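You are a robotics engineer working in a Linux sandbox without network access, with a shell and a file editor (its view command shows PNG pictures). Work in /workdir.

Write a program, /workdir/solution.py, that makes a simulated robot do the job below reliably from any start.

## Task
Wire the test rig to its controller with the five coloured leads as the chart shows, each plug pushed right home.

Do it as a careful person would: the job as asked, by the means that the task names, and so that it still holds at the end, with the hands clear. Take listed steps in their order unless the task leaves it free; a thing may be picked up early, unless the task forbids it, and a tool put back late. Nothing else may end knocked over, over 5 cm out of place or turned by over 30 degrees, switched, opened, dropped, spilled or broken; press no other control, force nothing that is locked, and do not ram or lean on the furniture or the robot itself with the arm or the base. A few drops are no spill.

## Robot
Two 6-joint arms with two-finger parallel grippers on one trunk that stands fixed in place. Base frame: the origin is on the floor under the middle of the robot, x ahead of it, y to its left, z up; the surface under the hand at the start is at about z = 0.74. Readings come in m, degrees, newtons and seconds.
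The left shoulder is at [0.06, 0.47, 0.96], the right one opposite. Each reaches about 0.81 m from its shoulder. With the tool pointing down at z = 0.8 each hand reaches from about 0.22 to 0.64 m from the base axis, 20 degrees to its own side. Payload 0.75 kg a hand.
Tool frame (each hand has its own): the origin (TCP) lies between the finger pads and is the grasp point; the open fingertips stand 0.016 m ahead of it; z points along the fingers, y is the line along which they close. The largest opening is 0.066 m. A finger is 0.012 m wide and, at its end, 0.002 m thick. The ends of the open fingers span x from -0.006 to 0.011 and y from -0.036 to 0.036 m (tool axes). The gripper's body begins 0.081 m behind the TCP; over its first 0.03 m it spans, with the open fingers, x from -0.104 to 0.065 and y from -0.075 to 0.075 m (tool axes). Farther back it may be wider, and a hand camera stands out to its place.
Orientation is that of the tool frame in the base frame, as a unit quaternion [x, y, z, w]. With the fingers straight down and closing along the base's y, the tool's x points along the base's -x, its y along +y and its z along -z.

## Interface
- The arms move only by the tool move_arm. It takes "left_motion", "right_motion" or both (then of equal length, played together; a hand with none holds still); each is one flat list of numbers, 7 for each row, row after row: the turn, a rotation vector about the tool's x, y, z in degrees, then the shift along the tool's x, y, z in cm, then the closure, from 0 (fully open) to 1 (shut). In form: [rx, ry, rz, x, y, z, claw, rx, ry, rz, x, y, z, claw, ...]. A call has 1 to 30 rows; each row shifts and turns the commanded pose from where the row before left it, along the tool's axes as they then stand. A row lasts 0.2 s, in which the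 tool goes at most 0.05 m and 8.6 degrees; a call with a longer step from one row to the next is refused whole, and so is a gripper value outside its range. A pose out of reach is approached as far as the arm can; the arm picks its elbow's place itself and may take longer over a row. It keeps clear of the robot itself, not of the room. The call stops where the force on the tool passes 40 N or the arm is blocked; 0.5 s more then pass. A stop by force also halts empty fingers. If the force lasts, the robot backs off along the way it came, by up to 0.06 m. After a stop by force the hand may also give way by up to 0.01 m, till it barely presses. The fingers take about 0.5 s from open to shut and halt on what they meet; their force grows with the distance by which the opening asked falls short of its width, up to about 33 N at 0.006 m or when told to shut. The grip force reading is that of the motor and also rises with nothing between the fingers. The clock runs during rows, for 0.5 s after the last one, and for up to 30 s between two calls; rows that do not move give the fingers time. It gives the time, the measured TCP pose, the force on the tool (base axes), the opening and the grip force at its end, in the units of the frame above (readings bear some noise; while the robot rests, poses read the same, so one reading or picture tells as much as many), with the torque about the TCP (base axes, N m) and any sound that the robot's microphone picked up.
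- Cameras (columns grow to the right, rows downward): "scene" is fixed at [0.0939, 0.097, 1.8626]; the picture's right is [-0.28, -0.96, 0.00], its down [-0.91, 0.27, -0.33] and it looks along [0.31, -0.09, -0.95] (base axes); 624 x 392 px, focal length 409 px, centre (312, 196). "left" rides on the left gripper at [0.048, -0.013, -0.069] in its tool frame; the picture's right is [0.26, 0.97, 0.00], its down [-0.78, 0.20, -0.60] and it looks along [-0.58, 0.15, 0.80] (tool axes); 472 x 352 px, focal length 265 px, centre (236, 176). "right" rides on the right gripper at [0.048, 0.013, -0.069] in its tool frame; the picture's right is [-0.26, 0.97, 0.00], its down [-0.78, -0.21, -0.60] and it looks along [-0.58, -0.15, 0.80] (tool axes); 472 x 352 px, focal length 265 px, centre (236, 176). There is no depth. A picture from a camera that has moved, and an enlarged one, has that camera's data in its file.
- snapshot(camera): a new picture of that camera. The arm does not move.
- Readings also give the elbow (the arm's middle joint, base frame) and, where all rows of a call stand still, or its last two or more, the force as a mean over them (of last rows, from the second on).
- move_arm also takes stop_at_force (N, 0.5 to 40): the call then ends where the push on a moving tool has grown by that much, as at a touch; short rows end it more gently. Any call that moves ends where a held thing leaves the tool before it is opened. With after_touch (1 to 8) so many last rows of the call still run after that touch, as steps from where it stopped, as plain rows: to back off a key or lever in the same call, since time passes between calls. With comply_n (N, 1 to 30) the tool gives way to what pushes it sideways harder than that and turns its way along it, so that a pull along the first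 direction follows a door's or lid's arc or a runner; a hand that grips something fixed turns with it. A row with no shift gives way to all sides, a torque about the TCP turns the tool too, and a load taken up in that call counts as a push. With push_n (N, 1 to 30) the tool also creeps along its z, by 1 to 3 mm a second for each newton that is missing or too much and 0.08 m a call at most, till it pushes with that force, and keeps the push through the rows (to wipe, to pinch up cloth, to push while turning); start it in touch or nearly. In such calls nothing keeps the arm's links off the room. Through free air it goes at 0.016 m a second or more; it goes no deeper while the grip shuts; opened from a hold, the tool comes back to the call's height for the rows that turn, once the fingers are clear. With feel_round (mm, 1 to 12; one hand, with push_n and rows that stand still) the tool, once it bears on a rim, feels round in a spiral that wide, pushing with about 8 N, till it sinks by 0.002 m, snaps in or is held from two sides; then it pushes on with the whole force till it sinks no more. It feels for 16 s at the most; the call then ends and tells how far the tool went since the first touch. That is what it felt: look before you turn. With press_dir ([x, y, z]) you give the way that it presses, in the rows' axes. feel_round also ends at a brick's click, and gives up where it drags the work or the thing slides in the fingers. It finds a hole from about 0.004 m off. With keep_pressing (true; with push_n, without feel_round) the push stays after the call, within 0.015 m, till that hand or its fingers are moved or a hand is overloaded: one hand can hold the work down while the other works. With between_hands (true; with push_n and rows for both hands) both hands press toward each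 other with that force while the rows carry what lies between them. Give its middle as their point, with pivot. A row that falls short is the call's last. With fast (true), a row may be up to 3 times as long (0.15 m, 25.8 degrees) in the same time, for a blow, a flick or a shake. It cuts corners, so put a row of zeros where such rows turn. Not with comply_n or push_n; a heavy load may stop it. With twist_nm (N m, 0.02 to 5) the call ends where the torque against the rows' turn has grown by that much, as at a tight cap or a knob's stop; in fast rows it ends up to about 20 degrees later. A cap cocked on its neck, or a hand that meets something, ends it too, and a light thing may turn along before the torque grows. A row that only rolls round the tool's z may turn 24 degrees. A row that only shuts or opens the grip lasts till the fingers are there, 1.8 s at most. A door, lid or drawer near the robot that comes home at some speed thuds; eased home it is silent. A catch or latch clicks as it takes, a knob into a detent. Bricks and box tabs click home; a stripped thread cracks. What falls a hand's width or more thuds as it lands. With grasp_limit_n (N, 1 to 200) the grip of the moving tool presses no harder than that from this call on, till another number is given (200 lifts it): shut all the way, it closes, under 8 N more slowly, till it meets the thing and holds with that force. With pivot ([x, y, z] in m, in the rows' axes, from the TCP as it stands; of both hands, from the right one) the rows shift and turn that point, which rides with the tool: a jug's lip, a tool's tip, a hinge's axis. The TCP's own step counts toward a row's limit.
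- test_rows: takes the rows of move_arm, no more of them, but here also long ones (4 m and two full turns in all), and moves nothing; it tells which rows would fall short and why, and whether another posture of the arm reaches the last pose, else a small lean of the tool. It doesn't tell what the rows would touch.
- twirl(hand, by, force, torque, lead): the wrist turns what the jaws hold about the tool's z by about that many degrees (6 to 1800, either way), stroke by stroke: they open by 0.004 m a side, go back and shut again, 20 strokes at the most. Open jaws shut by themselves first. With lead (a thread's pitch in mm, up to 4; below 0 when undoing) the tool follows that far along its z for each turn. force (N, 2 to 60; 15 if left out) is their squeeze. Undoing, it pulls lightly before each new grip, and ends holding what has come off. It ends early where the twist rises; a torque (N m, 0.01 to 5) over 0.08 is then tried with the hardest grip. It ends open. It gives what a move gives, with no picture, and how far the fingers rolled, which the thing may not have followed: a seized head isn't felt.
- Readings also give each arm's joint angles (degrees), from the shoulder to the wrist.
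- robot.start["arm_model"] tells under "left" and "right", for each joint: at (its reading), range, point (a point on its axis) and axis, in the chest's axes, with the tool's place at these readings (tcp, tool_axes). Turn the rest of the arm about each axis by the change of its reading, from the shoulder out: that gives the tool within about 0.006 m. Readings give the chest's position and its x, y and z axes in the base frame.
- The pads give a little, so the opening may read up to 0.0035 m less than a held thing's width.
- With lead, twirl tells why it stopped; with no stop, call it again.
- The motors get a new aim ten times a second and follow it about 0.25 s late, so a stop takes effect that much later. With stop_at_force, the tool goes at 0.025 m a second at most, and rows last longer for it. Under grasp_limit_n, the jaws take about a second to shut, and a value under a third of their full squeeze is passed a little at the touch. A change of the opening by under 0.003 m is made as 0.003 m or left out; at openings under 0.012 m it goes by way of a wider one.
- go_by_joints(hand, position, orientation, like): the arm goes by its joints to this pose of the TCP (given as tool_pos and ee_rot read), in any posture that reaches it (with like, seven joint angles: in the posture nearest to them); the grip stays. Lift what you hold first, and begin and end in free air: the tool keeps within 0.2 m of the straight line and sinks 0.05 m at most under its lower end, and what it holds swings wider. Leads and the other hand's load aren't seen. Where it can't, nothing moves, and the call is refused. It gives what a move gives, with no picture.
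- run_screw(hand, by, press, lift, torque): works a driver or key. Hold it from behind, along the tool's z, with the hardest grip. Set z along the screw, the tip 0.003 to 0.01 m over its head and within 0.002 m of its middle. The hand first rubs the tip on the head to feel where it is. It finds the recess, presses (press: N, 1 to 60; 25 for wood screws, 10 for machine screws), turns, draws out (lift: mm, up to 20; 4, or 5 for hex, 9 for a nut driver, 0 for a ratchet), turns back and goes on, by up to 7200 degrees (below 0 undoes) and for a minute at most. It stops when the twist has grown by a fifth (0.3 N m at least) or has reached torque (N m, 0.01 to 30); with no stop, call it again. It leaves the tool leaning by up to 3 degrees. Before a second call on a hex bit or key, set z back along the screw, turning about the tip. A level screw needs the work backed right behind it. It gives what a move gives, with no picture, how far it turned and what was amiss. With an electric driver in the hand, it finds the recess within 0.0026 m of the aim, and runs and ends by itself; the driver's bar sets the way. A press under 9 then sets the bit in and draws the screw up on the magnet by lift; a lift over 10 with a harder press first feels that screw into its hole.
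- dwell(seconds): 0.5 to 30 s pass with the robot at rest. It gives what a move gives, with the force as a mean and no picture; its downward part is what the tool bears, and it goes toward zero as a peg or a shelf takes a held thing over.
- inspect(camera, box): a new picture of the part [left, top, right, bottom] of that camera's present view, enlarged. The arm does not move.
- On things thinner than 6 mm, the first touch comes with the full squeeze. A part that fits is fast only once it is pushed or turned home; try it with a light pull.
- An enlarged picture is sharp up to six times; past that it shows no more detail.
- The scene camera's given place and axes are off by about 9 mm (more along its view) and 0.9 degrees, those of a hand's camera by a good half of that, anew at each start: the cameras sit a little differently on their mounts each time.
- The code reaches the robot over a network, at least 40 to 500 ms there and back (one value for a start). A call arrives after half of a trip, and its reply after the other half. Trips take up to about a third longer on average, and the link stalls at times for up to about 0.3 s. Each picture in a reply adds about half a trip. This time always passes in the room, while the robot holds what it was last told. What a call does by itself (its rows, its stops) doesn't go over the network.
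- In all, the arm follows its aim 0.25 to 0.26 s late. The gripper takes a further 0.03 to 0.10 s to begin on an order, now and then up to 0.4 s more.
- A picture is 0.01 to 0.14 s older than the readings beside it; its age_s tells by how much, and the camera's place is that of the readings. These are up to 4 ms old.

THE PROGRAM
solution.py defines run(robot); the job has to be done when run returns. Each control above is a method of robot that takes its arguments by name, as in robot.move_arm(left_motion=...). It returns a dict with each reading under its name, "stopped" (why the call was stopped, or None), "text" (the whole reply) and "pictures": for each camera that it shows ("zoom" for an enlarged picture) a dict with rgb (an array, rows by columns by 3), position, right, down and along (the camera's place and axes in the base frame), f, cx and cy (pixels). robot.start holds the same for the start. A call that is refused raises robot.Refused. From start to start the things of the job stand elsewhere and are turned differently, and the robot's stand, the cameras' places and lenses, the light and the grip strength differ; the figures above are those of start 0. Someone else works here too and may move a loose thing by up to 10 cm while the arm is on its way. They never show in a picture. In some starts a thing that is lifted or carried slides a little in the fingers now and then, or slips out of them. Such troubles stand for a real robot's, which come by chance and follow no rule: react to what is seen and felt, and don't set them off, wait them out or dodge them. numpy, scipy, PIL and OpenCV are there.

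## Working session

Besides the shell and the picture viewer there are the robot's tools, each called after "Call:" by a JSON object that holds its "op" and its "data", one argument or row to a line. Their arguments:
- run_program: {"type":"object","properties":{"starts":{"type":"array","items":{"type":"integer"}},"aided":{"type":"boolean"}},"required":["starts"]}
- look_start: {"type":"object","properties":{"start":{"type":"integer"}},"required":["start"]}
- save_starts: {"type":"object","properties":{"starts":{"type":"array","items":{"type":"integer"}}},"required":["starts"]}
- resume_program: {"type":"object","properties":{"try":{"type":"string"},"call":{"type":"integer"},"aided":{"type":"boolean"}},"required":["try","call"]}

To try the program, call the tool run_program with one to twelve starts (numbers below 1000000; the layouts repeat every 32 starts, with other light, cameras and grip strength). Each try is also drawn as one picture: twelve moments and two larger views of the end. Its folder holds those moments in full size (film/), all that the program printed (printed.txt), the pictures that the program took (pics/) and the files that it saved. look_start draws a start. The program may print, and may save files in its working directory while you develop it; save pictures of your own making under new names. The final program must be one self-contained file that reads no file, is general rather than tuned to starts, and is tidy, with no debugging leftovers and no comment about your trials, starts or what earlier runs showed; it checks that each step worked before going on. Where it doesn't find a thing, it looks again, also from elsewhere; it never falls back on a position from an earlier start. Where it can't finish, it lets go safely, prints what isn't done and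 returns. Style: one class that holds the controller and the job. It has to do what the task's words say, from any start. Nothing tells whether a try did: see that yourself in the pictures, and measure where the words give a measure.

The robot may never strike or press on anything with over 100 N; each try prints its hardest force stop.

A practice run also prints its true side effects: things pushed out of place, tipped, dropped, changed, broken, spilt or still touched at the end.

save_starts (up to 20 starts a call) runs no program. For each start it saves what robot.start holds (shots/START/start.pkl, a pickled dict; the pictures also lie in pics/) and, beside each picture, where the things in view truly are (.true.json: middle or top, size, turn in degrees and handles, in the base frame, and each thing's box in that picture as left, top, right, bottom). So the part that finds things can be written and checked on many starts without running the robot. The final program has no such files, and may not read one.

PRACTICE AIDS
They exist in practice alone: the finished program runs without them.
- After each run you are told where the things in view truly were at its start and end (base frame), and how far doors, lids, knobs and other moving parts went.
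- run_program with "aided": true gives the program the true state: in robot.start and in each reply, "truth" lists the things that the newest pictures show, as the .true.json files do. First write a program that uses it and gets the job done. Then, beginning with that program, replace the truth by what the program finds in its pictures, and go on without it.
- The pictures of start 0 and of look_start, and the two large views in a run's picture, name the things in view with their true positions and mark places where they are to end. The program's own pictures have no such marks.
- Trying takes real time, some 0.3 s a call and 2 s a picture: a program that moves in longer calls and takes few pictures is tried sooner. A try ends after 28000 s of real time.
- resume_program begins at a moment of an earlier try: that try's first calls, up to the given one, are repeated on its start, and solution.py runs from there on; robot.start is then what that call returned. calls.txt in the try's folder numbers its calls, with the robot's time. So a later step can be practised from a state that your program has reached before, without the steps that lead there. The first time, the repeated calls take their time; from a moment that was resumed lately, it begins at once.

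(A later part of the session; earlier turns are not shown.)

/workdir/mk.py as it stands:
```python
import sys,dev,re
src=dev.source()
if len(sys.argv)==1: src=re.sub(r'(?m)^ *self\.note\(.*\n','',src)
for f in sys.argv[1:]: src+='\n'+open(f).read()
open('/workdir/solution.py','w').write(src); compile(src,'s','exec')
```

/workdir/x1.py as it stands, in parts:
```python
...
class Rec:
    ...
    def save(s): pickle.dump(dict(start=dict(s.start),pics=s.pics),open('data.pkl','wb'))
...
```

View /workdir/v/m4004.png

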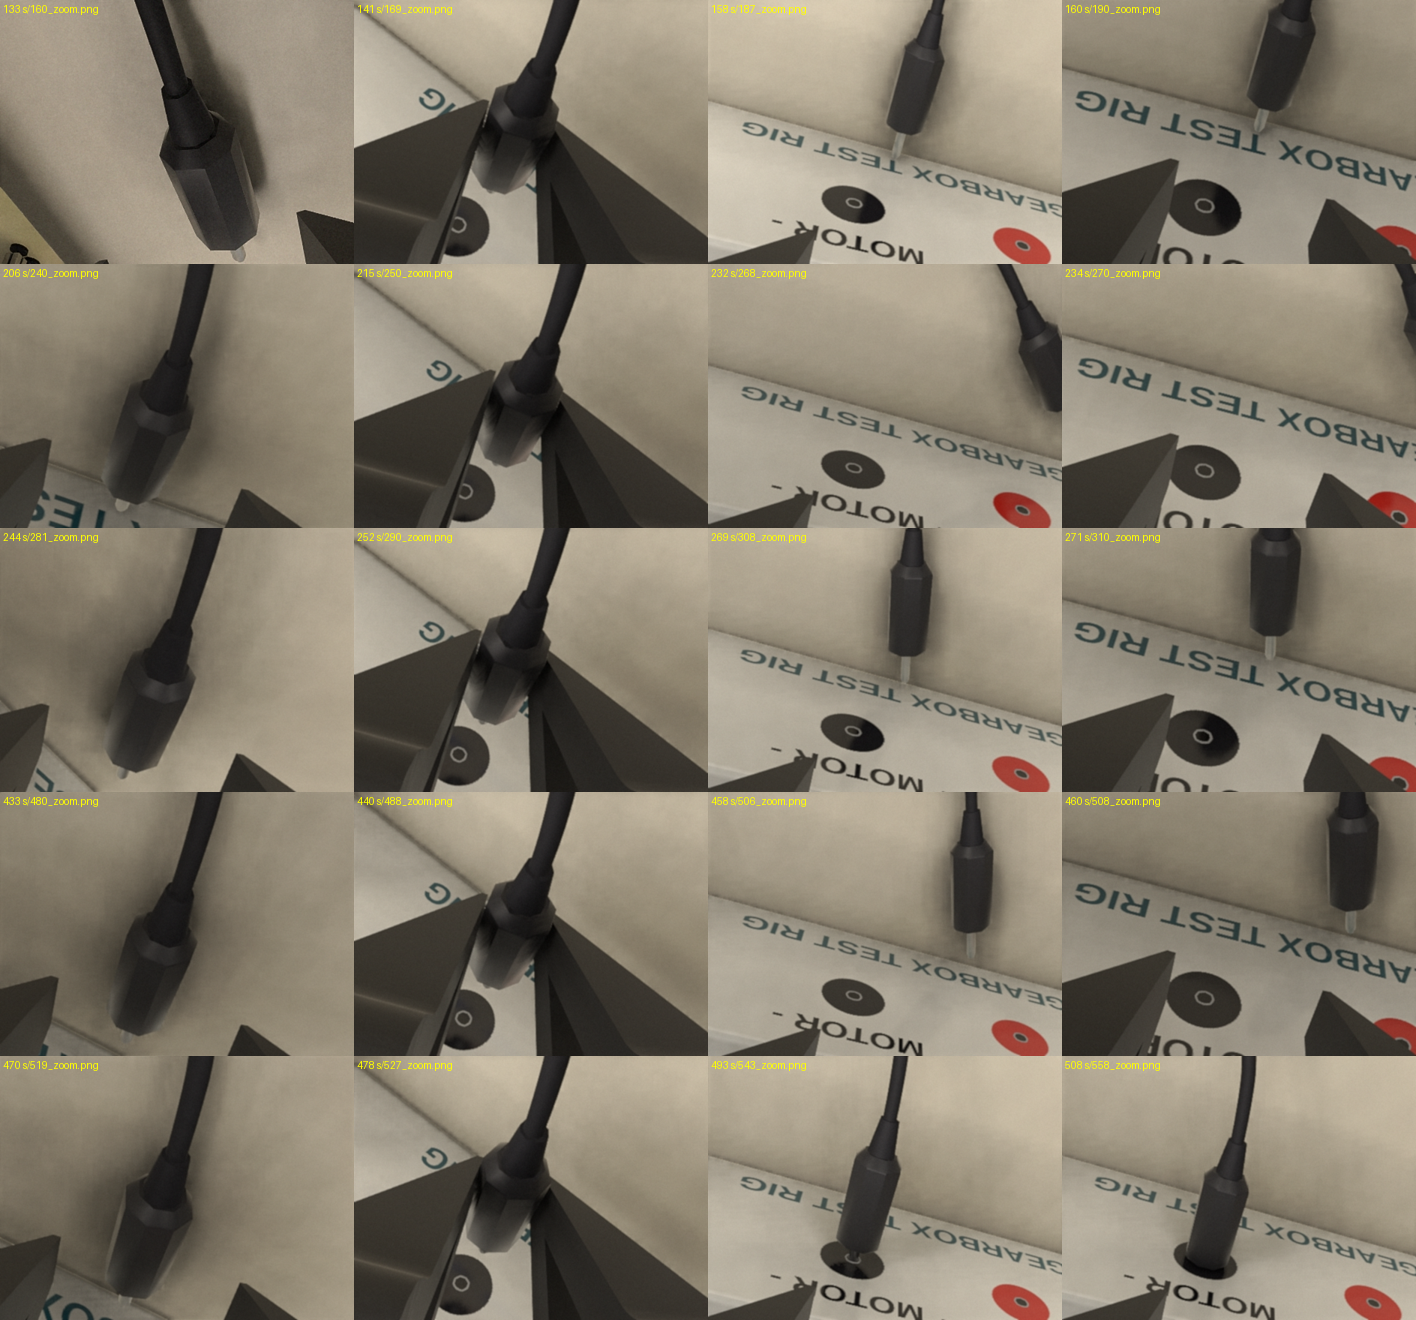

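```bash
cd /workdir && cat rec.py && cat lg.py && python3 mk.py rec.py
```

```text
import pickle,time,traceback
from PIL import Image
np.set_printoptions(precision=4,suppress=True,linewidth=170)
class Rec:
    def __init__(s,r): s.r=r; s.start=r.start; s.Refused=r.Refused; s.st=r.start; s.pics=[]; s.n=0; s.truth=None; s.w=None
    def __getattr__(s,n):
        def f(**k):
            r=getattr(s.r,n)(**k); s.n+=1
            if r.get('truth'): s.truth=r['truth']
            if 'left_tool_pos' in r: s.st=r
            if r.get('stopped'): print('  STOP',s.n,r['stopped'])
            return r
        return f
LOG=[]
def mm(v): return np.round(1000*np.asarray(v),1)
def dg(v): return np.round(np.degrees(v),1)
class Dev(Wiring):
    k=0
    def note(s,tag,*a):
        if tag in('sight','held','socket'):
            view,pose,hits=a[:3]; segs=a[3] if len(a)>3 else s.plug_outline(view)(pose)
            im=np.clip(view.rgb*170,0,255); im[view.hidden>0]=im[view.hidden>0]*.8+(25,0,25); im=im.astype('u1')
            for i,q in enumerate(s.project(view,carry(pose,segs.mean(1)))):
                c=(0,255,255) if len(hits)!=len(segs) or hits[i]==1 else (255,0,255) if hits[i]==0 else (120,120,120)
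                if np.abs(q).max()<3000: cv2.circle(im,(int(q[0]),int(q[1])),1,c,-1)
            s.k+=1; Image.fromarray(im).save(f'o{s.robot.n:03d}_{s.k:03d}_{tag}.jpg',quality=90)
            print(f' [{s.robot.n}]',tag,mm(pose[:3,3]),'ypr',Rotation.from_matrix(pose[:3,:3]).as_euler('ZYX',degrees=True).round(1),'hits',int(np.nansum(hits)),int(np.sum(hits==0)))
        elif tag in('edge','foul'):
            view,pose=a[:2]; im=np.clip(view.rgb*170,0,255); im[view.hidden>0]=im[view.hidden>0]*.8+(25,0,25); im=im.astype('u1')
            pts=[(carry(pose,s.plug_outline(view)(pose).mean(1)),(0,255,255))]+[(carry(t,[(x,0,z) for x in(-.002,.011) for z in(.016,.01,.004)]),c) for t,c in zip(a[2:-1],((255,255,0),(255,0,0)))]
            for P,c in pts:
                for q in s.project(view,P): cv2.circle(im,(int(q[0]),int(q[1])),2,c,-1)
            s.k+=1; Image.fromarray(im).save(f'o{s.robot.n:03d}_{s.k:03d}_{tag}.jpg',quality=90); print(f' [{s.robot.n}]',tag,*[mm(t[:3,3]) for t in a[2:-1]],round(float(a[-1]),3))
        elif tag=='scan': Image.fromarray(np.clip(np.nan_to_num(a[0][::-1,::-1])*170,0,255).astype('u1')).save(f'scan{s.robot.n:03d}.jpg',quality=92)
        else: print(f' [{s.robot.n}]',tag,*[round(float(x),4) if isinstance(x,float) else x if not isinstance(x,np.ndarray) else mm(x[:3,3]) if x.shape==(4,4) else mm(x) for x in a])
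    def connect(s,colour,plugs):
        print(f'== [{s.robot.n}] t={s.state["time_s"]}',colour,*[(h,*mm(p[:2,3]).tolist(),round(heading(p)),'space',float(mm(s.elbow_room(colour,p)))) for h,p in plugs.items()]); Wiring.connect(s,colour,plugs)
        if s.robot.truth: print('   truth',[(t['centre'],t['tilt']) for t in s.robot.truth if t['name']==colour+' plug'])
    def scan(s,closely=False):
        s.dump(f'w{s.robot.n:03d}.pkl'); r=Wiring.scan(s,closely); print(f' [{s.robot.n}] loose',closely,{c:[(*np.round(1000*p[:2,3]).astype(int).tolist(),round(heading(p))) for p in v] for c,v in r.items() if v}); return r
    def insert(s,hand,colour):
        print(f' [{s.robot.n}] insert',hand,colour); s.dump(f'i{s.robot.n:03d}.pkl'); Wiring.insert(s,hand,colour)
    def survey(s,h):
        Wiring.survey(s,h); print('survey',h,s.robot.n,dg(s.arms[h].offsets),mm(s.boxes[h].pose[:3,3]),round(heading(s.boxes[h].pose),2))
    def play(s,rows):
        r=Wiring.play(s,rows)
        for h in rows: LOG.append((h,s.robot.n,s.arms[h].aim,s.reading(h),s.joints(h),s.state[h+'_ft_force'],s.state[h+'_moment'],bool(r),False))
        return r
    def drive(s,ways,*a,**k):
        r=Wiring.drive(s,ways,*a,**k)
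        if r and 'reach' in r: print('  STOP',s.robot.n,r)
        for h,p in ways.items():
            m=gap(p[-1],s.pose(h))
            if not r and not is_close(p[-1],s.pose(h),.02,5): print(f' [{s.robot.n}] FAR',h,mm(p[-1][:3,3]),mm(m[:3]),dg(m[3:]),dg(s.joints(h)))
        return r
    def settle(s,hand,goal,*a,**k):
        n=s.robot.n; m0=gap(goal,s.pose(hand)); Wiring.settle(s,hand,goal,*a,**k); m=gap(goal,s.pose(hand))
        print(f' [{s.robot.n}] settle',mm(m0[:3]),dg(m0[3:]),'->',mm(m[:3]),dg(m[3:]),s.robot.n-n,'calls F',s.state[hand+'_ft_force'])
    def dump(s,name='w.pkl'):
        pickle.dump({k:v for k,v in vars(s).items() if k not in('robot','table','state')},open(name,'wb'))
def revive(robot,name):
    r=Rec(robot); w=Dev.__new__(Dev); vars(w).update(pickle.load(open(name,'rb'))); w.robot=r; w.state=robot.start
    return r,w
def logged(w,job):
    import sys,io
    t0=time.time(); out=sys.stdout; sys.stdout=open('log.txt','w')
    try: job()
    except Exception: traceback.print_exc(file=sys.stdout); traceback.print_exc(file=out)
    finally:
        sys.stdout.close(); sys.stdout=out; pickle.dump(LOG,open('moves.pkl','wb'))
        L=open('log.txt').read().split('\n'); print('\n'.join(l[:110] for l in L if ' lead: ' in l or l.startswith(('Stopped','Not done')))); print('gaps',[round(1000*float(v),1) for v in w.plugged.values()],'real',round(time.time()-t0))
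def run(robot):
    w=Dev(Rec(robot)); logged(w,w.run)
import sys,re
d,a,b=sys.argv[1],int(sys.argv[2]),int(sys.argv[3]); skip=sys.argv[4] if len(sys.argv)>4 else 'zzzz'; n=0
for l in open(f'runs/{d}/log.txt'):
    m=re.search(r'\[(\d+)\] |STOP (\d+)',l)
    if m: n=int(m[1] or m[2])
    if a<=n<=b and not re.search(skip,l): print(re.sub(r'\s+',' ',l.strip().replace('; the commanded pose is now the measured one','').replace('(the readings are from after the stop)',''))[:150])
```

Call:
{"op": "run_program", "data": {
  "starts": [4004,4007,4023,4025,4026,4027,4028,4029,4030,4031]
}}

```text
start 4004: the program ran to its end; ended at 998 s after 663 calls; force stops 7, the hardest at 40 N; side effects: none; picture: runs/039_start4004/film.png
truly, at the start (base frame, m): red lead middle [0.334, 0.027, 0.743]; red plug middle [0.327, 0.374, 0.748], turned 4.0 degrees; red plug middle [0.336, -0.321, 0.748], turned 3.0 degrees; black lead middle [0.237, -0.053, 0.743]; black plug middle [0.231, 0.273, 0.748], turned 2.0 degrees; black plug middle [0.244, -0.38, 0.748], turned 2.0 degrees; yellow lead middle [0.369, -0.055, 0.744]; yellow plug middle [0.271, 0.25, 0.748], turned 16.0 degrees; yellow plug middle [0.435, -0.368, 0.748], turned 13.0 degrees; green lead middle [0.271, 0.028, 0.743]; green plug middle [0.257, 0.388, 0.748], turned 3.0 degrees; green plug middle [0.287, -0.332, 0.748], turned 3.0 degrees; blue lead middle [0.414, 0.061, 0.743]; blue plug middle [0.369, 0.394, 0.748], turned 9.0 degrees; blue plug middle [0.458, -0.272, 0.748], turned 9.0 degrees
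truly, at the end (base frame, m): red lead middle [0.335, 0.18, 0.76]; red plug middle [0.481, 0.41, 0.79], turned -91.0 degrees; red plug middle [0.481, -0.035, 0.79], turned -92.0 degrees; black lead middle [0.355, 0.126, 0.758]; black plug middle [0.481, 0.345, 0.79], turned -90.0 degrees; black plug middle [0.481, -0.095, 0.79], turned -91.0 degrees; yellow lead middle [0.375, 0.01, 0.761]; yellow plug middle [0.479, 0.255, 0.791], turned -121.0 degrees; yellow plug middle [0.479, -0.235, 0.79], turned 83.0 degrees; green lead middle [0.337, -0.053, 0.757]; green plug middle [0.479, 0.18, 0.791], turned -99.0 degrees; green plug middle [0.479, -0.295, 0.79], turned 100.0 degrees; blue lead middle [0.423, 0.009, 0.759]; blue plug middle [0.479, 0.105, 0.79], turned -88.0 degrees; blue plug middle [0.479, -0.175, 0.79], turned 50.0 degrees
left hand, black lead: the socket is empty
left hand, black lead: the socket is empty
left hand, red lead: the socket is empty
left hand, red lead: the socket is empty
left hand, red lead: the socket is empty
left hand, red lead: the socket is empty
gaps [0.5, -0.1, 0.2, 0.6, 0.4, 0.5, 0.4, 0.7, 0.7, 0.4] real 1284

start 4007: the program ran to its end; ended at 637 s after 415 calls; force stops 4, the hardest at 40 N; side effects: none; picture: runs/039_start4007/film.png
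truly, at the start (base frame, m): red lead middle [0.437, -0.012, 0.743]; red plug middle [0.376, 0.331, 0.748], turned 2.0 degrees; red plug middle [0.498, -0.357, 0.748], turned 10.0 degrees; black lead middle [0.264, 0.072, 0.743]; black plug middle [0.27, 0.399, 0.748], turned 0.0 degrees; black plug middle [0.257, -0.254, 0.748], turned 0.0 degrees; yellow lead middle [0.466, 0.083, 0.744]; yellow plug middle [0.483, 0.407, 0.748], turned -3.0 degrees; yellow plug middle [0.451, -0.241, 0.748], turned -5.0 degrees; green lead middle [0.445, 0.201, 0.743]; green plug middle [0.406, 0.559, 0.748], turned 8.0 degrees; green plug middle [0.486, -0.157, 0.748], turned 4.0 degrees; blue lead middle [0.405, -0.002, 0.744]; blue plug middle [0.528, 0.309, 0.748], turned 153.0 degrees; blue plug middle [0.327, -0.327, 0.748], turned -8.0 degrees
truly, at the end (base frame, m): red lead middle [0.457, 0.202, 0.755]; red plug middle [0.531, 0.46, 0.79], turned -85.0 degrees; red plug middle [0.53, 0.015, 0.79], turned -93.0 degrees; black lead middle [0.402, 0.177, 0.764]; black plug middle [0.531, 0.395, 0.79], turned -110.0 degrees; black plug middle [0.531, -0.045, 0.79], turned -90.0 degrees; yellow lead middle [0.425, 0.06, 0.76]; yellow plug middle [0.529, 0.304, 0.791], turned 97.0 degrees; yellow plug middle [0.529, -0.185, 0.79], turned 83.0 degrees; green lead middle [0.467, 0.02, 0.762]; green plug middle [0.529, 0.229, 0.79], turned -88.0 degrees; green plug middle [0.529, -0.246, 0.789], turned 104.0 degrees; blue lead middle [0.368, 0.029, 0.76]; blue plug middle [0.529, 0.155, 0.791], turned -101.0 degrees; blue plug middle [0.529, -0.125, 0.79], turned 95.0 degrees

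gaps [0.5, -0.2, 0.6, 1.1, 0.2, 1.5, 0.5, 1.0, 0.0, 1.0] real 986

start 4023: the program ran to its end; ended at 1303 s after 1104 calls; force stops 8, the hardest at 40 N; side effects: none; picture: runs/039_start4023/film.png
truly, at the start (base frame, m): red lead middle [0.316, -0.067, 0.743]; red plug middle [0.37, 0.278, 0.748], turned -8.0 degrees; red plug middle [0.26, -0.411, 0.748], turned -7.0 degrees; black lead middle [0.331, -0.013, 0.743]; black plug middle [0.285, 0.306, 0.748], turned -4.0 degrees; black plug middle [0.378, -0.334, 0.748], turned 8.0 degrees; yellow lead middle [0.431, -0.043, 0.743]; yellow plug middle [0.441, 0.281, 0.748], turned -1.0 degrees; yellow plug middle [0.421, -0.367, 0.748], turned 1.0 degrees; green lead middle [0.276, 0.067, 0.744]; green plug middle [0.312, 0.419, 0.748], turned 2.0 degrees; green plug middle [0.313, -0.28, 0.748], turned -170.0 degrees; blue lead middle [0.41, 0.065, 0.744]; blue plug middle [0.383, 0.4, 0.748], turned -177.0 degrees; blue plug middle [0.496, -0.254, 0.748], turned 31.0 degrees
truly, at the end (base frame, m): red lead middle [0.401, 0.213, 0.758]; red plug middle [0.531, 0.41, 0.79], turned -90.0 degrees; red plug middle [0.531, -0.035, 0.79], turned -91.0 degrees; black lead middle [0.302, 0.047, 0.752]; black plug middle [0.237, 0.336, 0.748], turned 2.0 degrees; black plug middle [0.531, -0.095, 0.79], turned -91.0 degrees; yellow lead middle [0.426, 0.009, 0.759]; yellow plug middle [0.529, 0.255, 0.79], turned -96.0 degrees; yellow plug middle [0.529, -0.235, 0.79], turned 17.0 degrees; green lead middle [0.384, -0.06, 0.761]; green plug middle [0.529, 0.179, 0.79], turned -87.0 degrees; green plug middle [0.529, -0.295, 0.79], turned -90.0 degrees; blue lead middle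 [0.375, -0.038, 0.759]; blue plug middle [0.529, 0.105, 0.791], turned 109.0 degrees; blue plug middle [0.529, -0.175, 0.79], turned 90.0 degrees
left hand, red lead: the plug has slid too far in the fingers
left hand, black lead: the socket is empty
left hand, black lead: a pose is out of reach
left hand, black lead: the socket is empty
left hand, black lead: a pose is out of reach
left hand, black lead: the socket is empty
left hand, black lead: a pose is out of reach
left hand, black lead: the socket is empty
left hand, black lead: a pose is out of reach
left hand, black lead: the socket is empty
left hand, black lead: a pose is out of reach
left hand, black lead: the socket is empty
left hand, black lead: the socket is empty
left hand, black lead: the cord cannot be reached
left hand, black lead: the socket is empty
left hand, black lead: the cord cannot be reached
left hand, black lead: the socket is empty
left hand, black lead: a pose is out of reach
left hand, black lead: the socket is empty
left hand, black lead: the cord cannot be reached
left hand, black lead: the socket is empty
left hand, black lead: the socket is empty
left hand, black lead: the cord cannot be reached
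left hand, black lead: the socket is empty
left hand, black lead: the cord cannot be reached
left hand, black lead: the socket is empty
left hand, black lead: the cord cannot be reached
left hand, black lead: the socket is empty
left hand, black lead: a pose is out of reach
left hand, black lead: the socket is empty
left hand, black lead: the cord cannot be reached
left hand, black lead: the socket is empty
Not done: the black plug is not home in the rig
gaps [0.5, 0.4, 0.7, 0.7, 0.6, 0.5, 0.7, 0.5, 0.4] real 1670

start 4025: the program ran to its end; ended at 475 s after 383 calls; force stops 5, the hardest at 40 N; side effects: none; picture: runs/039_start4025/film.png
truly, at the start (base frame, m): red lead middle [0.325, -0.087, 0.743]; red plug middle [0.324, 0.258, 0.748], turned 5.0 degrees; red plug middle [0.329, -0.433, 0.748], turned 8.0 degrees; black lead middle [0.251, 0.06, 0.743]; black plug middle [0.249, 0.387, 0.748], turned 1.0 degrees; black plug middle [0.252, -0.266, 0.748], turned 1.0 degrees; yellow lead middle [0.449, 0.004, 0.743]; yellow plug middle [0.443, 0.328, 0.748], turned 2.0 degrees; yellow plug middle [0.456, -0.32, 0.748], turned 2.0 degrees; green lead middle [0.318, -0.078, 0.743]; green plug middle [0.273, 0.277, 0.748], turned -171.0 degrees; green plug middle [0.363, -0.434, 0.748], turned 7.0 degrees; blue lead middle [0.383, 0.011, 0.743]; blue plug middle [0.374, 0.347, 0.748], turned 3.0 degrees; blue plug middle [0.392, -0.326, 0.748], turned 3.0 degrees
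truly, at the end (base frame, m): red lead middle [0.338, 0.13, 0.757]; red plug middle [0.481, 0.36, 0.79], turned -89.0 degrees; red plug middle [0.481, -0.085, 0.79], turned 92.0 degrees; black lead middle [0.353, 0.077, 0.762]; black plug middle [0.481, 0.295, 0.79], turned -89.0 degrees; black plug middle [0.482, -0.145, 0.79], turned -91.0 degrees; yellow lead middle [0.385, -0.047, 0.76]; yellow plug middle [0.479, 0.205, 0.79], turned 89.0 degrees; yellow plug middle [0.479, -0.285, 0.79], turned -116.0 degrees; green lead middle [0.336, -0.107, 0.757]; green plug middle [0.479, 0.13, 0.791], turned 137.0 degrees; green plug middle [0.479, -0.345, 0.79], turned 92.0 degrees; blue lead middle [0.395, -0.046, 0.758]; blue plug middle [0.479, 0.055, 0.791], turned -99.0 degrees; blue plug middle [0.479, -0.225, 0.79], turned 91.0 degrees

gaps [0.1, 0.0, 0.3, 0.5, 0.5, 0.3, 0.4, 0.6, 0.5, 0.2] real 739

start 4026: the program ran to its end; ended at 473 s after 423 calls; force stops 8, the hardest at 40 N; side effects: none; picture: runs/039_start4026/film.png
truly, at the start (base frame, m): red lead middle [0.452, -0.066, 0.746]; red plug middle [0.39, 0.246, 0.748], turned 42.0 degrees; red plug middle [0.371, -0.4, 0.748], turned 165.0 degrees; black lead middle [0.35, -0.007, 0.744]; black plug middle [0.356, 0.317, 0.748], turned 1.0 degrees; black plug middle [0.369, -0.332, 0.748], turned 1.0 degrees; yellow lead middle [0.496, 0.054, 0.743]; yellow plug middle [0.496, 0.378, 0.748], turned 4.0 degrees; yellow plug middle [0.497, -0.27, 0.748], turned 1.0 degrees; green lead middle [0.366, -0.026, 0.743]; green plug middle [0.32, 0.328, 0.748], turned 2.0 degrees; green plug middle [0.429, -0.378, 0.748], turned 16.0 degrees; blue lead middle [0.446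, 0.077, 0.743]; blue plug middle [0.461, 0.411, 0.748], turned -2.0 degrees; blue plug middle [0.428, -0.256, 0.748], turned -8.0 degrees
truly, at the end (base frame, m): red lead middle [0.392, 0.18, 0.759]; red plug middle [0.531, 0.41, 0.79], turned 91.0 degrees; red plug middle [0.531, -0.035, 0.79], turned 89.0 degrees; black lead middle [0.402, 0.126, 0.762]; black plug middle [0.531, 0.345, 0.79], turned -88.0 degrees; black plug middle [0.531, -0.095, 0.79], turned -91.0 degrees; yellow lead middle [0.429, 0.016, 0.757]; yellow plug middle [0.529, 0.255, 0.79], turned 102.0 degrees; yellow plug middle [0.529, -0.235, 0.79], turned -110.0 degrees; green lead middle [0.39, -0.05, 0.758]; green plug middle [0.529, 0.18, 0.79], turned -106.0 degrees; green plug middle [0.529, -0.295, 0.79], turned -112.0 degrees; blue lead middle [0.396, 0.022, 0.757]; blue plug middle [0.529, 0.105, 0.79], turned -92.0 degrees; blue plug middle [0.529, -0.175, 0.79], turned 94.0 degrees

gaps [0.6, 0.2, 0.5, 0.3, -0.0, 0.6, 0.5, 0.5, 0.4, 0.6] real 825

start 4027: the program ran to its end; ended at 493 s after 390 calls; force stops 8, the hardest at 40 N; side effects: none; picture: runs/039_start4027/film.png
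truly, at the start (base frame, m): red lead middle [0.447, 0.013, 0.743]; red plug middle [0.391, 0.357, 0.748], turned 11.0 degrees; red plug middle [0.507, -0.328, 0.748], turned 4.0 degrees; black lead middle [0.336, 0.052, 0.743]; black plug middle [0.291, 0.375, 0.748], turned 9.0 degrees; black plug middle [0.379, -0.271, 0.748], turned 9.0 degrees; yellow lead middle [0.495, 0.138, 0.743]; yellow plug middle [0.459, 0.457, 0.748], turned 4.0 degrees; yellow plug middle [0.512, -0.184, 0.748], turned 5.0 degrees; green lead middle [0.3, 0.074, 0.743]; green plug middle [0.33, 0.43, 0.748], turned 5.0 degrees; green plug middle [0.283, -0.282, 0.748], turned -2.0 degrees; blue lead middle [0.482, -0.034, 0.744]; blue plug middle [0.508, 0.298, 0.748], turned 7.0 degrees; blue plug middle [0.437, -0.364, 0.748], turned -173.0 degrees
truly, at the end (base frame, m): red lead middle [0.387, 0.245, 0.757]; red plug middle [0.531, 0.46, 0.79], turned -89.0 degrees; red plug middle [0.531, 0.015, 0.79], turned -90.0 degrees; black lead middle [0.407, 0.158, 0.762]; black plug middle [0.531, 0.395, 0.79], turned -90.0 degrees; black plug middle [0.531, -0.045, 0.79], turned -91.0 degrees; yellow lead middle [0.43, 0.061, 0.759]; yellow plug middle [0.529, 0.305, 0.79], turned -170.0 degrees; yellow plug middle [0.529, -0.185, 0.79], turned 90.0 degrees; green lead middle [0.402, 0.025, 0.762]; green plug middle [0.529, 0.23, 0.79], turned 94.0 degrees; green plug middle [0.529, -0.245, 0.79], turned 86.0 degrees; blue lead middle [0.43, 0.023, 0.779]; blue plug middle [0.529, 0.155, 0.79], turned 87.0 degrees; blue plug middle [0.529, -0.124, 0.79], turned -94.0 degrees

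gaps [0.7, 0.6, 0.2, 0.2, 0.5, 0.4, 0.4, 0.9, 0.3, 0.5] real 943

start 4028: the program ran to its end; ended at 613 s after 536 calls; force stops 6, the hardest at 40 N; side effects: none; picture: runs/039_start4028/film.png
truly, at the start (base frame, m): red lead middle [0.389, 0.107, 0.743]; red plug middle [0.344, 0.45, 0.748], turned 10.0 degrees; red plug middle [0.453, -0.232, 0.748], turned 8.0 degrees; black lead middle [0.226, -0.007, 0.743]; black plug middle [0.229, 0.32, 0.748], turned 0.0 degrees; black plug middle [0.223, -0.333, 0.748], turned 0.0 degrees; yellow lead middle [0.419, -0.049, 0.743]; yellow plug middle [0.42, 0.273, 0.748], turned 1.0 degrees; yellow plug middle [0.414, -0.37, 0.748], turned 3.0 degrees; green lead middle [0.323, -0.064, 0.743]; green plug middle [0.289, 0.294, 0.748], turned 12.0 degrees; green plug middle [0.348, -0.424, 0.748], turned 7.0 degrees; blue lead middle [0.347, -0.003, 0.743]; blue plug middle [0.297, 0.326, 0.748], turned 22.0 degrees; blue plug middle [0.351, -0.339, 0.748], turned 1.0 degrees
truly, at the end (base frame, m): red lead middle [0.342, 0.154, 0.756]; red plug middle [0.481, 0.36, 0.79], turned -39.0 degrees; red plug middle [0.481, -0.085, 0.79], turned -101.0 degrees; black lead middle [0.355, 0.078, 0.761]; black plug middle [0.481, 0.295, 0.79], turned -86.0 degrees; black plug middle [0.481, -0.145, 0.79], turned 93.0 degrees; yellow lead middle [0.388, -0.025, 0.76]; yellow plug middle [0.479, 0.205, 0.79], turned 89.0 degrees; yellow plug middle [0.479, -0.284, 0.79], turned -51.0 degrees; green lead middle [0.336, -0.105, 0.759]; green plug middle [0.479, 0.13, 0.79], turned -111.0 degrees; green plug middle [0.479, -0.345, 0.79], turned -7.0 degrees; blue lead middle [0.396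, -0.071, 0.755]; blue plug middle [0.479, 0.055, 0.79], turned -95.0 degrees; blue plug middle [0.479, -0.225, 0.79], turned 69.0 degrees
right hand, green lead: no plug lies where it was seen
gaps [0.3, 0.7, 0.4, 0.5, 0.5, 0.6, 0.0, 0.3, 0.6, 0.4] real 1081

start 4029: the program ran to its end; ended at 480 s after 348 calls; force stops 8, the hardest at 40 N; side effects: none; picture: runs/039_start4029/film.png
truly, at the start (base frame, m): red lead middle [0.421, 0.126, 0.744]; red plug middle [0.468, 0.471, 0.748], turned -4.0 degrees; red plug middle [0.356, -0.216, 0.748], turned 168.0 degrees; black lead middle [0.297, 0.032, 0.743]; black plug middle [0.298, 0.358, 0.748], turned 1.0 degrees; black plug middle [0.296, -0.295, 0.748], turned 1.0 degrees; yellow lead middle [0.498, -0.087, 0.743]; yellow plug middle [0.489, 0.237, 0.748], turned 3.0 degrees; yellow plug middle [0.505, -0.411, 0.748], turned 3.0 degrees; green lead middle [0.439, 0.134, 0.743]; green plug middle [0.403, 0.488, 0.748], turned 6.0 degrees; green plug middle [0.39, -0.212, 0.748], turned -28.0 degrees; blue lead middle [0.428, -0.053, 0.744]; blue plug middle [0.404, 0.283, 0.748], turned 4.0 degrees; blue plug middle [0.446, -0.389, 0.748], turned 5.0 degrees
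truly, at the end (base frame, m): red lead middle [0.407, 0.158, 0.759]; red plug middle [0.531, 0.41, 0.79], turned -89.0 degrees; red plug middle [0.531, -0.035, 0.79], turned -89.0 degrees; black lead middle [0.402, 0.127, 0.762]; black plug middle [0.531, 0.345, 0.79], turned -96.0 degrees; black plug middle [0.531, -0.095, 0.79], turned -96.0 degrees; yellow lead middle [0.428, 0.021, 0.761]; yellow plug middle [0.529, 0.255, 0.79], turned 78.0 degrees; yellow plug middle [0.529, -0.235, 0.79], turned 90.0 degrees; green lead middle [0.424, -0.027, 0.756]; green plug middle [0.529, 0.18, 0.79], turned -84.0 degrees; green plug middle [0.529, -0.295, 0.79], turned -91.0 degrees; blue lead middle [0.447, -0.051, 0.757]; blue plug middle [0.529, 0.105, 0.79], turned -93.0 degrees; blue plug middle [0.529, -0.175, 0.79], turned -58.0 degrees

gaps [0.4, 0.1, 0.2, 0.3, 0.2, 0.4, 0.9, 0.3, 0.6, 0.4] real 702

start 4030: the program ran to its end; ended at 474 s after 366 calls; force stops 5, the hardest at 40 N; side effects: none; picture: runs/039_start4030/film.png
truly, at the start (base frame, m): red lead middle [0.336, -0.094, 0.744]; red plug middle [0.302, 0.253, 0.748], turned -4.0 degrees; red plug middle [0.341, -0.442, 0.748], turned 2.0 degrees; black lead middle [0.22, -0.024, 0.743]; black plug middle [0.225, 0.303, 0.748], turned 0.0 degrees; black plug middle [0.215, -0.35, 0.748], turned 0.0 degrees; yellow lead middle [0.446, -0.073, 0.743]; yellow plug middle [0.466, 0.25, 0.748], turned -3.0 degrees; yellow plug middle [0.426, -0.397, 0.748], turned -3.0 degrees; green lead middle [0.334, 0.058, 0.743]; green plug middle [0.376, 0.415, 0.748], turned -6.0 degrees; green plug middle [0.292, -0.299, 0.748], turned -6.0 degrees; blue lead middle [0.427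, 0.043, 0.743]; blue plug middle [0.457, 0.378, 0.748], turned -4.0 degrees; blue plug middle [0.396, -0.292, 0.748], turned -4.0 degrees
truly, at the end (base frame, m): red lead middle [0.354, 0.105, 0.758]; red plug middle [0.481, 0.36, 0.79], turned -81.0 degrees; red plug middle [0.481, -0.085, 0.79], turned -93.0 degrees; black lead middle [0.351, 0.077, 0.762]; black plug middle [0.481, 0.295, 0.79], turned -86.0 degrees; black plug middle [0.481, -0.145, 0.79], turned -95.0 degrees; yellow lead middle [0.377, -0.041, 0.757]; yellow plug middle [0.479, 0.205, 0.79], turned 91.0 degrees; yellow plug middle [0.479, -0.285, 0.79], turned 92.0 degrees; green lead middle [0.356, -0.076, 0.76]; green plug middle [0.479, 0.13, 0.79], turned 91.0 degrees; green plug middle [0.479, -0.345, 0.79], turned 94.0 degrees; blue lead middle [0.352, -0.031, 0.758]; blue plug middle [0.479, 0.055, 0.79], turned -46.0 degrees; blue plug middle [0.479, -0.225, 0.79], turned 92.0 degrees

gaps [0.4, 0.2, 0.8, 0.2, 0.4, 0.4, 0.3, 0.6, 0.7, 0.2] real 694

start 4031: the program ran to its end; ended at 467 s after 437 calls; force stops 4, the hardest at 40 N; side effects: none; picture: runs/039_start4031/film.png
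truly, at the start (base frame, m): red lead middle [0.325, -0.042, 0.743]; red plug middle [0.329, 0.309, 0.748], turned 0.0 degrees; red plug middle [0.32, -0.392, 0.748], turned 0.0 degrees; black lead middle [0.232, -0.034, 0.743]; black plug middle [0.244, 0.292, 0.748], turned -1.0 degrees; black plug middle [0.219, -0.36, 0.748], turned -1.0 degrees; yellow lead middle [0.429, -0.135, 0.743]; yellow plug middle [0.422, 0.189, 0.748], turned 2.0 degrees; yellow plug middle [0.437, -0.46, 0.748], turned 2.0 degrees; green lead middle [0.305, 0.037, 0.743]; green plug middle [0.31, 0.397, 0.748], turned 1.0 degrees; green plug middle [0.302, -0.324, 0.748], turned 0.0 degrees; blue lead middle [0.292, -0.11, 0.744]; blue plug middle [0.395, 0.194, 0.748], turned -45.0 degrees; blue plug middle [0.264, -0.443, 0.748], turned -2.0 degrees
truly, at the end (base frame, m): red lead middle [0.347, 0.117, 0.756]; red plug middle [0.481, 0.36, 0.79], turned -91.0 degrees; red plug middle [0.481, -0.085, 0.79], turned 119.0 degrees; black lead middle [0.352, 0.075, 0.763]; black plug middle [0.481, 0.295, 0.79], turned -90.0 degrees; black plug middle [0.482, -0.145, 0.79], turned -91.0 degrees; yellow lead middle [0.378, -0.044, 0.756]; yellow plug middle [0.479, 0.205, 0.79], turned -88.0 degrees; yellow plug middle [0.479, -0.285, 0.79], turned 93.0 degrees; green lead middle [0.336, -0.104, 0.76]; green plug middle [0.479, 0.13, 0.79], turned -114.0 degrees; green plug middle [0.479, -0.345, 0.79], turned 78.0 degrees; blue lead middle [0.345, -0.027, 0.758]; blue plug middle [0.479, 0.055, 0.79], turned -90.0 degrees; blue plug middle [0.479, -0.225, 0.79], turned 87.0 degrees

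gaps [0.4, 0.6, 0.4, 0.6, 0.7, 0.6, 0.4, 0.4, 0.4, 0.2] real 739
```

```bash
cd /workdir; grep -n "survey\|==\|lead:\|insert" runs/039_start4004/log.txt | cut -c1-170 | head -50
```

```text
1:survey right 11 [ 0.  -0.2  0.2  0.5  1.7  0.6] [ 487.3 -164.6  740.2] 0.06
2:survey left 22 [ 0.7  0.2 -0.3 -4.   3.1 -0.9] [487.6 263.3 739.3] 0.17
4:== [26] t=44.7 blue ('left', 361.3, 406.3, 98, 'space', 34.70000076293945) ('right', 453.2, -291.5, -83, 'space', 43.900001525878906)
26: [60] insert left blue
43: [78] insert right blue
60:== [101] t=155.5 black ('left', 225.3, 284.4, 90, 'space', 23.899999618530273) ('right', 237.3, -395.6, -90, 'space', 47.099998474121094)
81: [134] insert left black
99:left hand, black lead: the socket is empty
100: [155] insert right black
118:== [179] t=271.2 black ('left', 475.1, 355.1, 22, 'space', 121.80000305175781)
125: [192] insert left black
143:left hand, black lead: the socket is empty
145:== [218] t=329.4 yellow ('left', 259.4, 259.9, 105, 'space', 11.0) ('right', 427.2, -387.5, -83, 'space', 97.0)
173: [270] insert left yellow
190: [288] insert right yellow
220:== [327] t=480.2 green ('left', 253.3, 400.4, 90, 'space', 59.20000076293945) ('right', 279.3, -349.6, -90, 'space', 42.0)
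233: [348] insert left green
251: [368] insert right green
268:== [390] t=569.5 black ('left', 471.2, 386.5, 38, 'space', 105.0)
275: [402] insert left black
292:== [424] t=624.6 red ('left', 319.3, 384.3, 98, 'space', 130.1999969482422) ('right', 329.3, -337.6, -90, 'space', 61.20000076293945)
305: [443] insert left red
324:left hand, red lead: the socket is empty
325: [465] insert right red
342:== [486] t=719.9 red ('left', 472.2, 419.3, 7, 'space', 18.0)
349: [496] insert left red
367:left hand, red lead: the socket is empty
369:== [522] t=774.7 red ('left', 474.3, 411.4, 0, 'space', 50.599998474121094)
376: [532] insert left red
393:left hand, red lead: the socket is empty
395:== [557] t=829.8 red ('left', 471.8, 425.3, 15, 'space', 63.20000076293945)
402: [570] insert left red
420:left hand, red lead: the socket is empty
422:== [594] t=886.1 red ('left', 471.8, 415.3, 15, 'space', 53.5)
429: [605] insert left red
```

```bash
cd /workdir && grep -n "survey\|==\|lead:\|loose" runs/039_start4023/log.txt | cut -c1-190 | head -48
```

```text
1:survey right 11 [-0.7 -0.5  0.6  3.9  1.3 -2.7] [ 535.1 -158.9  739.8] 0.18
2:survey left 24 [ 0.4 -0.1  0.2 -1.3  1.5 -0.2] [539.2 257.7 739.7] 0.22
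3: [28] loose False {'red': [(361, 300, 82), (251, -418, -98)], 'black': [(371, -338, -83), (275, 330, 90)], 'yellow': [(413, -374, -90), (431, 306, 90)], 'green': [(301, 444, 90), (307, -28
4:== [28] t=37.0 blue ('left', 373.1, 426.1, 90, 'space', 9.600000381469727) ('right', 494.6, -257.9, -60, 'space', 73.0999984741211)
57: [98] loose False {'red': [(367, 299, 68), (251, -418, -98)], 'black': [(371, -340, -83), (275, 330, 90)], 'yellow': [(431, 306, 90), (413, -374, -90)], 'green': [(301, 444, 90), (309, -2
58:== [98] t=111.3 yellow ('left', 431.1, 306.1, 90, 'space', 58.29999923706055) ('right', 413.1, -373.9, -90, 'space', 40.599998474121094)
103: [158] loose False {'red': [(365, 297, 68), (251, -416, -98)], 'black': [(371, -340, -83), (275, 330, 90)], 'green': [(301, 444, 90), (309, -288, -83)]}
104:== [158] t=175.8 red ('left', 364.8, 297.0, 68, 'space', 64.5) ('right', 251.1, -415.8, -98, 'space', 124.4000015258789)
147:left hand, red lead: the plug has slid too far in the fingers
167: [232] loose False {'red': [(416, 295, 7)], 'black': [(371, -340, -83)], 'green': [(293, 454, 75), (323, -277, -75)]}
168:== [232] t=259.7 red ('left', 415.9, 295.1, 7, 'space', 55.0)
191: [262] loose False {'black': [(371, -340, -83)], 'green': [(329, 466, 98), (351, -269, -75)]}
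192:== [262] t=294.9 green ('left', 329.1, 466.0, 98, 'space', 61.29999923706055) ('right', 350.9, -269.4, -75, 'space', 11.100000381469727)
252: [349] loose False {'black': [(371, -340, -83)]}
253: [380] loose True {'black': [(369, -344, -83)]}
254:== [380] t=418.1 black ('right', 369.0, -343.8, -83, 'space', 98.19999694824219)
277: [411] loose False {}
278: [442] loose True {}
282:left hand, black lead: the socket is empty
287:left hand, black lead: a pose is out of reach
288: [458] loose False {}
289: [489] loose True {}
293:left hand, black lead: the socket is empty
298:left hand, black lead: a pose is out of reach
299: [505] loose False {}
300: [536] loose True {}
304:left hand, black lead: the socket is empty
309:left hand, black lead: a pose is out of reach
310: [552] loose False {}
311: [583] loose True {}
315:left hand, black lead: the socket is empty
320:left hand, black lead: a pose is out of reach
321: [599] loose False {}
322: [630] loose True {}
326:left hand, black lead: the socket is empty
331:left hand, black lead: a pose is out of reach
339:left hand, black lead: the socket is empty
364: [672] loose False {}
365: [703] loose True {}
369:left hand, black lead: the socket is empty
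370:left hand, black lead: the cord cannot be reached
371: [713] loose False {}
372: [744] loose True {}
376:left hand, black lead: the socket is empty
377:left hand, black lead: the cord cannot be reached
378: [754] loose False {}
379: [785] loose True {}
383:left hand, black lead: the socket is empty
```

```bash
cd /workdir && ls runs/039_start4023/scan* | head -14; python3 - <<'E'
from PIL import Image, ImageDraw
d='runs/039_start4023/'
fs=['scan158.jpg','scan232.jpg','scan262.jpg','scan349.jpg','scan380.jpg','scan442.jpg']
ims=[Image.open(d+f) for f in fs]; w,h=ims[0].size; print(w,h)
s=0.6; W,H=int(w*s),int(h*s)
im=Image.new('RGB',(2*W,3*H))
for k,(t,f) in enumerate(zip(ims,fs)):
    t=t.resize((W,H)); ImageDraw.Draw(t).text((3,3),f,fill=(255,255,0)); im.paste(t,((k%2)*W,(k//2)*H))
im.save('v/m.png')
E
```

```text
runs/039_start4023/scan028.jpg
runs/039_start4023/scan098.jpg
runs/039_start4023/scan1023.jpg
runs/039_start4023/scan1039.jpg
runs/039_start4023/scan1070.jpg
runs/039_start4023/scan158.jpg
runs/039_start4023/scan232.jpg
runs/039_start4023/scan262.jpg
runs/039_start4023/scan349.jpg
runs/039_start4023/scan380.jpg
runs/039_start4023/scan411.jpg
runs/039_start4023/scan442.jpg
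runs/039_start4023/scan458.jpg
runs/039_start4023/scan489.jpg
1257 430
```

View /workdir/v/m.png

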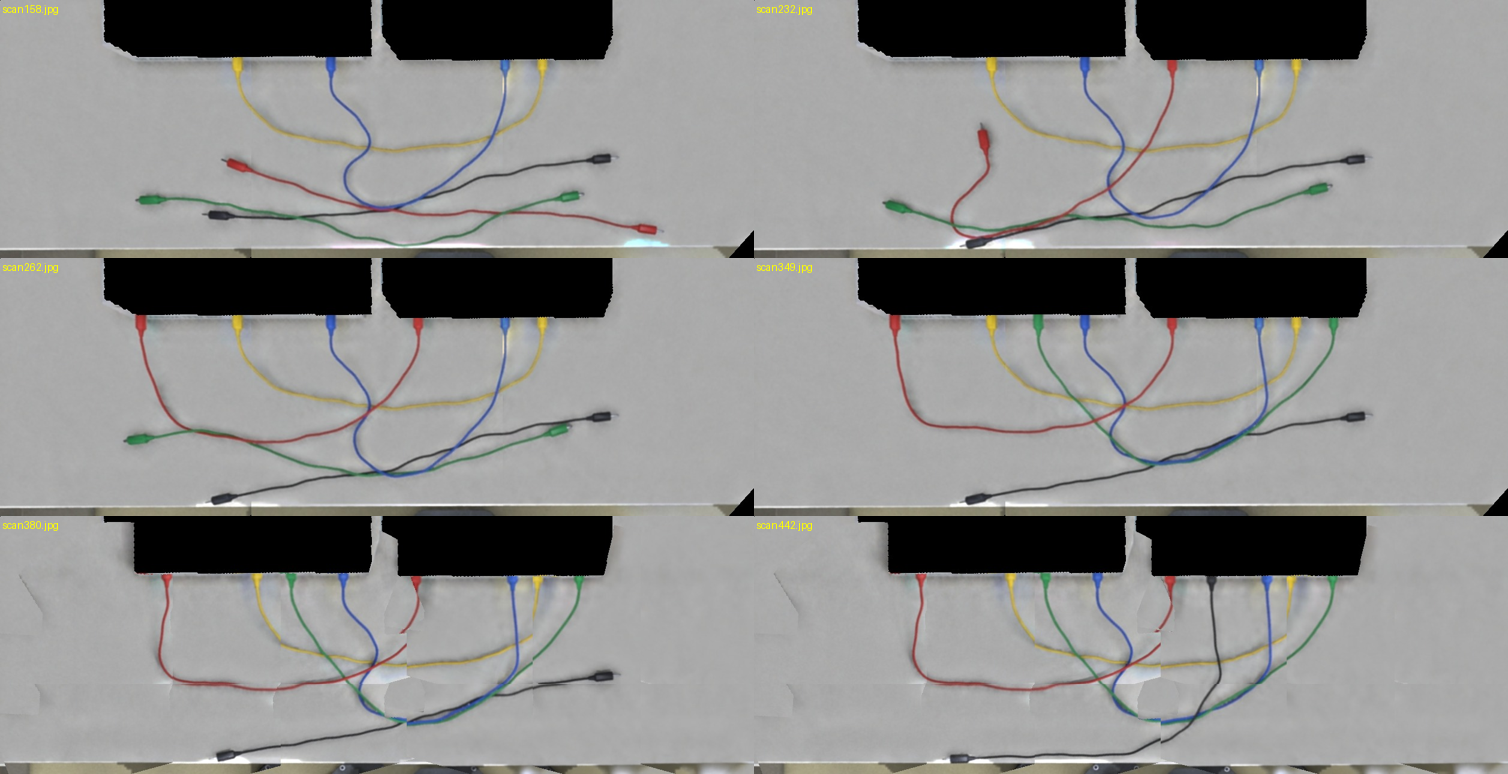

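```bash
cd /workdir && python3 lg.py 039_start4023 440 460 | head -30; echo ----; python3 lg.py 039_start4004 130 156; echo; python3 lg.py 039_start4004 400 422; echo; python3 lg.py 039_start4004 440 466
```

```text
[442] loose True {}
[445] sight [523.2 347.3 789.4] ypr [ 0.6 -1.2 -5.6] hits 7 55
[447] sight [537. 348.3 789.6] ypr [ 1.3 0.5 -10.3] hits 6 28
[447] seat left black None
left hand, black lead: the socket is empty
[449] tug left [232.1 351.1 747.4] [284.1 -33.5 758.7] 123
[452] settle [-0.3 -4.6 -4.6] [ 0.3 -0.2 -0.8] -> [-1.1 1.5 -1.7] [-0.2 0. -0.1] 2 calls F [-6.2, 17.8, 6.9]
[453] gripped left 0.0026
STOP 453 a pose is out of reach
left hand, black lead: a pose is out of reach
[458] loose False {}
----
[130] settle [ -4.4 -7.1 -13.8] [0.1 0.2 0.1] -> [-0. 1. 0.3] [ 0.2 -0.1 -0.2] 2 calls F [3.2, 3.2, 5.2]
[132] settle [-1.4 -3.5 -6.2] [-0.1 0.4 -0.3] -> [-0.2 -0.7 -0.3] [-0. -0.1 0. ] 1 calls F [2.8, 5.1, 8.9]
[133] gripped right 0.0146
[134] insert left black
[135] settle [10.6 0.3 2.5] [ 0.9 -0.4 0.1] -> [-0.2 0.7 0.2] [-0. 0.6 0. ] 1 calls F [-8.5, 1.1, 3.8]
[136] held [447. 353.5 789.5] ypr [ 0.3 1.3 -29.6] hits 26 12
[136] socket [487.4 349.8 794.4] ypr [ 0.2 -0. 0. ] hits 31 5
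[136] inhand [-11. 0.4 16.5] 26.6 -30.0 0.0081
[139] settle [-0.3 -0.6 -0.5] [ 0.1 0. -0. ] -> [-0.3 -0.6 -0.5] [ 0.1 0. -0. ] 0 calls F [-8.8, -0.1, 4.6]
[139] press 2 [-16.7 0.6 0.5] [-8.8, -0.1, 4.6]
[140] press 6 [-10.6 1.3 2.5] [-16.2, 2.2, 7.9]
[141] press 9 [-10.5 0.9 1.1] [-27.3, 1.9, 8.1]
[142] press 12 [-10.2 0.4 0.7] [-26.3, 4.0, 7.7]
[143] press 14 [-10. 0.2 0.5] [-28.1, 2.6, 7.1]
[144] press 16 [-9.5 0.1 0.6] [-35.5, 2.9, 5.4]
[145] press 18 [-8.4 -0.2 1.3] [-35.0, 4.0, 4.6]
[146] press 20 [-5.1 -0.2 2. ] [-35.1, 4.2, 4.5]
[147] pressed 20 [4.8 1.7 6. ] [-27.6, 2.0, 1.9]
[153] sight [486. 351.5 789.5] ypr [ 1.8 -0.1 -6.1] hits 5 33
[155] sight [487.1 353.4 789.3] ypr [-0. 0.1 2.5] hits 5 23
[155] seat left black None
left hand, black lead: the socket is empty
[155] insert right black
[156] settle [9.7 3.6 6. ] [ 0.8 -0.6 0.1] -> [2.3 1.6 0.4] [ 0.3 -0.1 0.1] 1 calls F [-7.8, -10.8, 1.8]

[400] settle [ 0.8 0.8 -4.8] [ 0.3 0.6 -0.3] -> [ 0.2 -1.3 0.9] [-0. 0.3 -0.5] 3 calls F [7.9, -2.9, -7.5]
[401] gripped left 0.0146
[402] insert left black
[403] settle [10.9 -0.1 -0.2] [-0. 0.1 -0. ] -> [-0.6 0.5 0. ] [ 0.3 0.1 -0.1] 1 calls F [-8.3, -1.2, 3.7]
[404] held [449.1 354. 790. ] ypr [ -0.8 1.2 -31.1] hits 21 13
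[404] socket [487.5 350. 794.5] ypr [ 0.2 -0. -0. ] hits 30 3
[404] inhand [-13.1 -0.2 19.4] 27.1 -30.0 0.0115
[407] settle [ 0. -1.1 0.3] [-0.3 -0. -0.5] -> [ 0. -1.1 0.3] [-0.3 -0. -0.5] 0 calls F [-8.7, 0.2, 4.2]
[407] press 2 [-17. 1. -0.3] [-8.7, 0.2, 4.2]
[408] press 6 [-10.8 -0. -0.2] [-10.9, 2.2, 4.6]
[409] press 9 [-7.9 0.1 -1.5] [-13.6, -0.8, 2.2]
[410] press 12 [-3.8 0.4 -0.7] [-15.5, -0.9, 0.9]
[411] press 14 [-0.1 0.4 -0.5] [-22.8, 1.0, 1.6]
[412] press 16 [ 2.6 0.4 -0.4] [-23.4, 2.6, 4.5]
[413] pressed 16 [ 3. 0.3 -0.6] [-36.7, 2.7, 6.4]
[419] sight [486.4 351.5 789.3] ypr [-0.1 -0.4 1.9] hits 36 0
[419] socket [486.2 351. 789.3] ypr [ 0.2 0. -0. ] hits 38 0
[419] seat left black -0.2

[441] settle [-0.1 -3.8 -5.1] [ 0.3 -0.2 -0.4] -> [-0. -0.8 -0.3] [-0. 0.5 0.2] 1 calls F [2.5, 3.2, 4.4]
[442] gripped right 0.0146
[443] insert left red
[444] settle [10.7 4.5 -0.3] [ 0.6 -0.1 0. ] -> [-0.4 -1.8 1.5] [ 0. 0.2 -0. ] 1 calls F [-8.0, -1.0, 3.5]
[445] held [448.1 420.4 787.5] ypr [ 0.4 0.6 -22.9] hits 37 0
[445] socket [487.2 414.3 793.5] ypr [ 0.2 -0. -0. ] hits 30 0
[445] inhand [-12. 0.2 19.4] 25.6 -20.0 0.0085
[448] settle [-0.5 0.3 -0.2] [ 0.2 0.2 -0.1] -> [-0.5 0.3 -0.2] [ 0.2 0.2 -0.1] 0 calls F [-8.9, -1.1, 3.9]
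[448] press 2 [-16.5 -0.4 0.2] [-8.9, -1.1, 3.9]
[449] press 6 [-10.6 -0.6 2. ] [-12.2, 0.6, 5.0]
[450] press 9 [-10. -1.1 1.4] [-24.9, 2.2, 8.4]
[451] press 12 [-9.9 -1.2 1.1] [-30.8, 0.7, 7.8]
[452] press 14 [-9.7 -1.2 1.1] [-35.0, -0.6, 7.0]
[453] press 16 [-8.7 -1.8 0.8] [-33.1, -0.3, 5.3]
[454] press 18 [-7.2 -1.7 1.5] [-31.6, 3.8, 7.8]
[455] press 20 [-4.2 -0.9 2.3] [-39.5, 0.0, 5.8]
[456] press 22 [ 0.8 -0.5 5.1] [-36.5, 0.4, 9.1]
[457] pressed 22 [12.6 2.3 12.1] [-29.0, 3.1, 8.3]
[463] sight [489.2 420.4 789.4] ypr [-1.8 0.3 2.5] hits 4 29
[465] sight [487.4 418.9 789.3] ypr [-0.6 -0.3 -4.3] hits 4 23
[465] seat left red None
left hand, red lead: the socket is empty
[465] insert right red
[466] settle [11.8 3.2 7.1] [ 1. -0.4 -0.3] -> [ 1.6 -0.2 -0.8] [ 0. -0.1 0.3] 1 calls F [-7.6, -9.3, 1.8]
```

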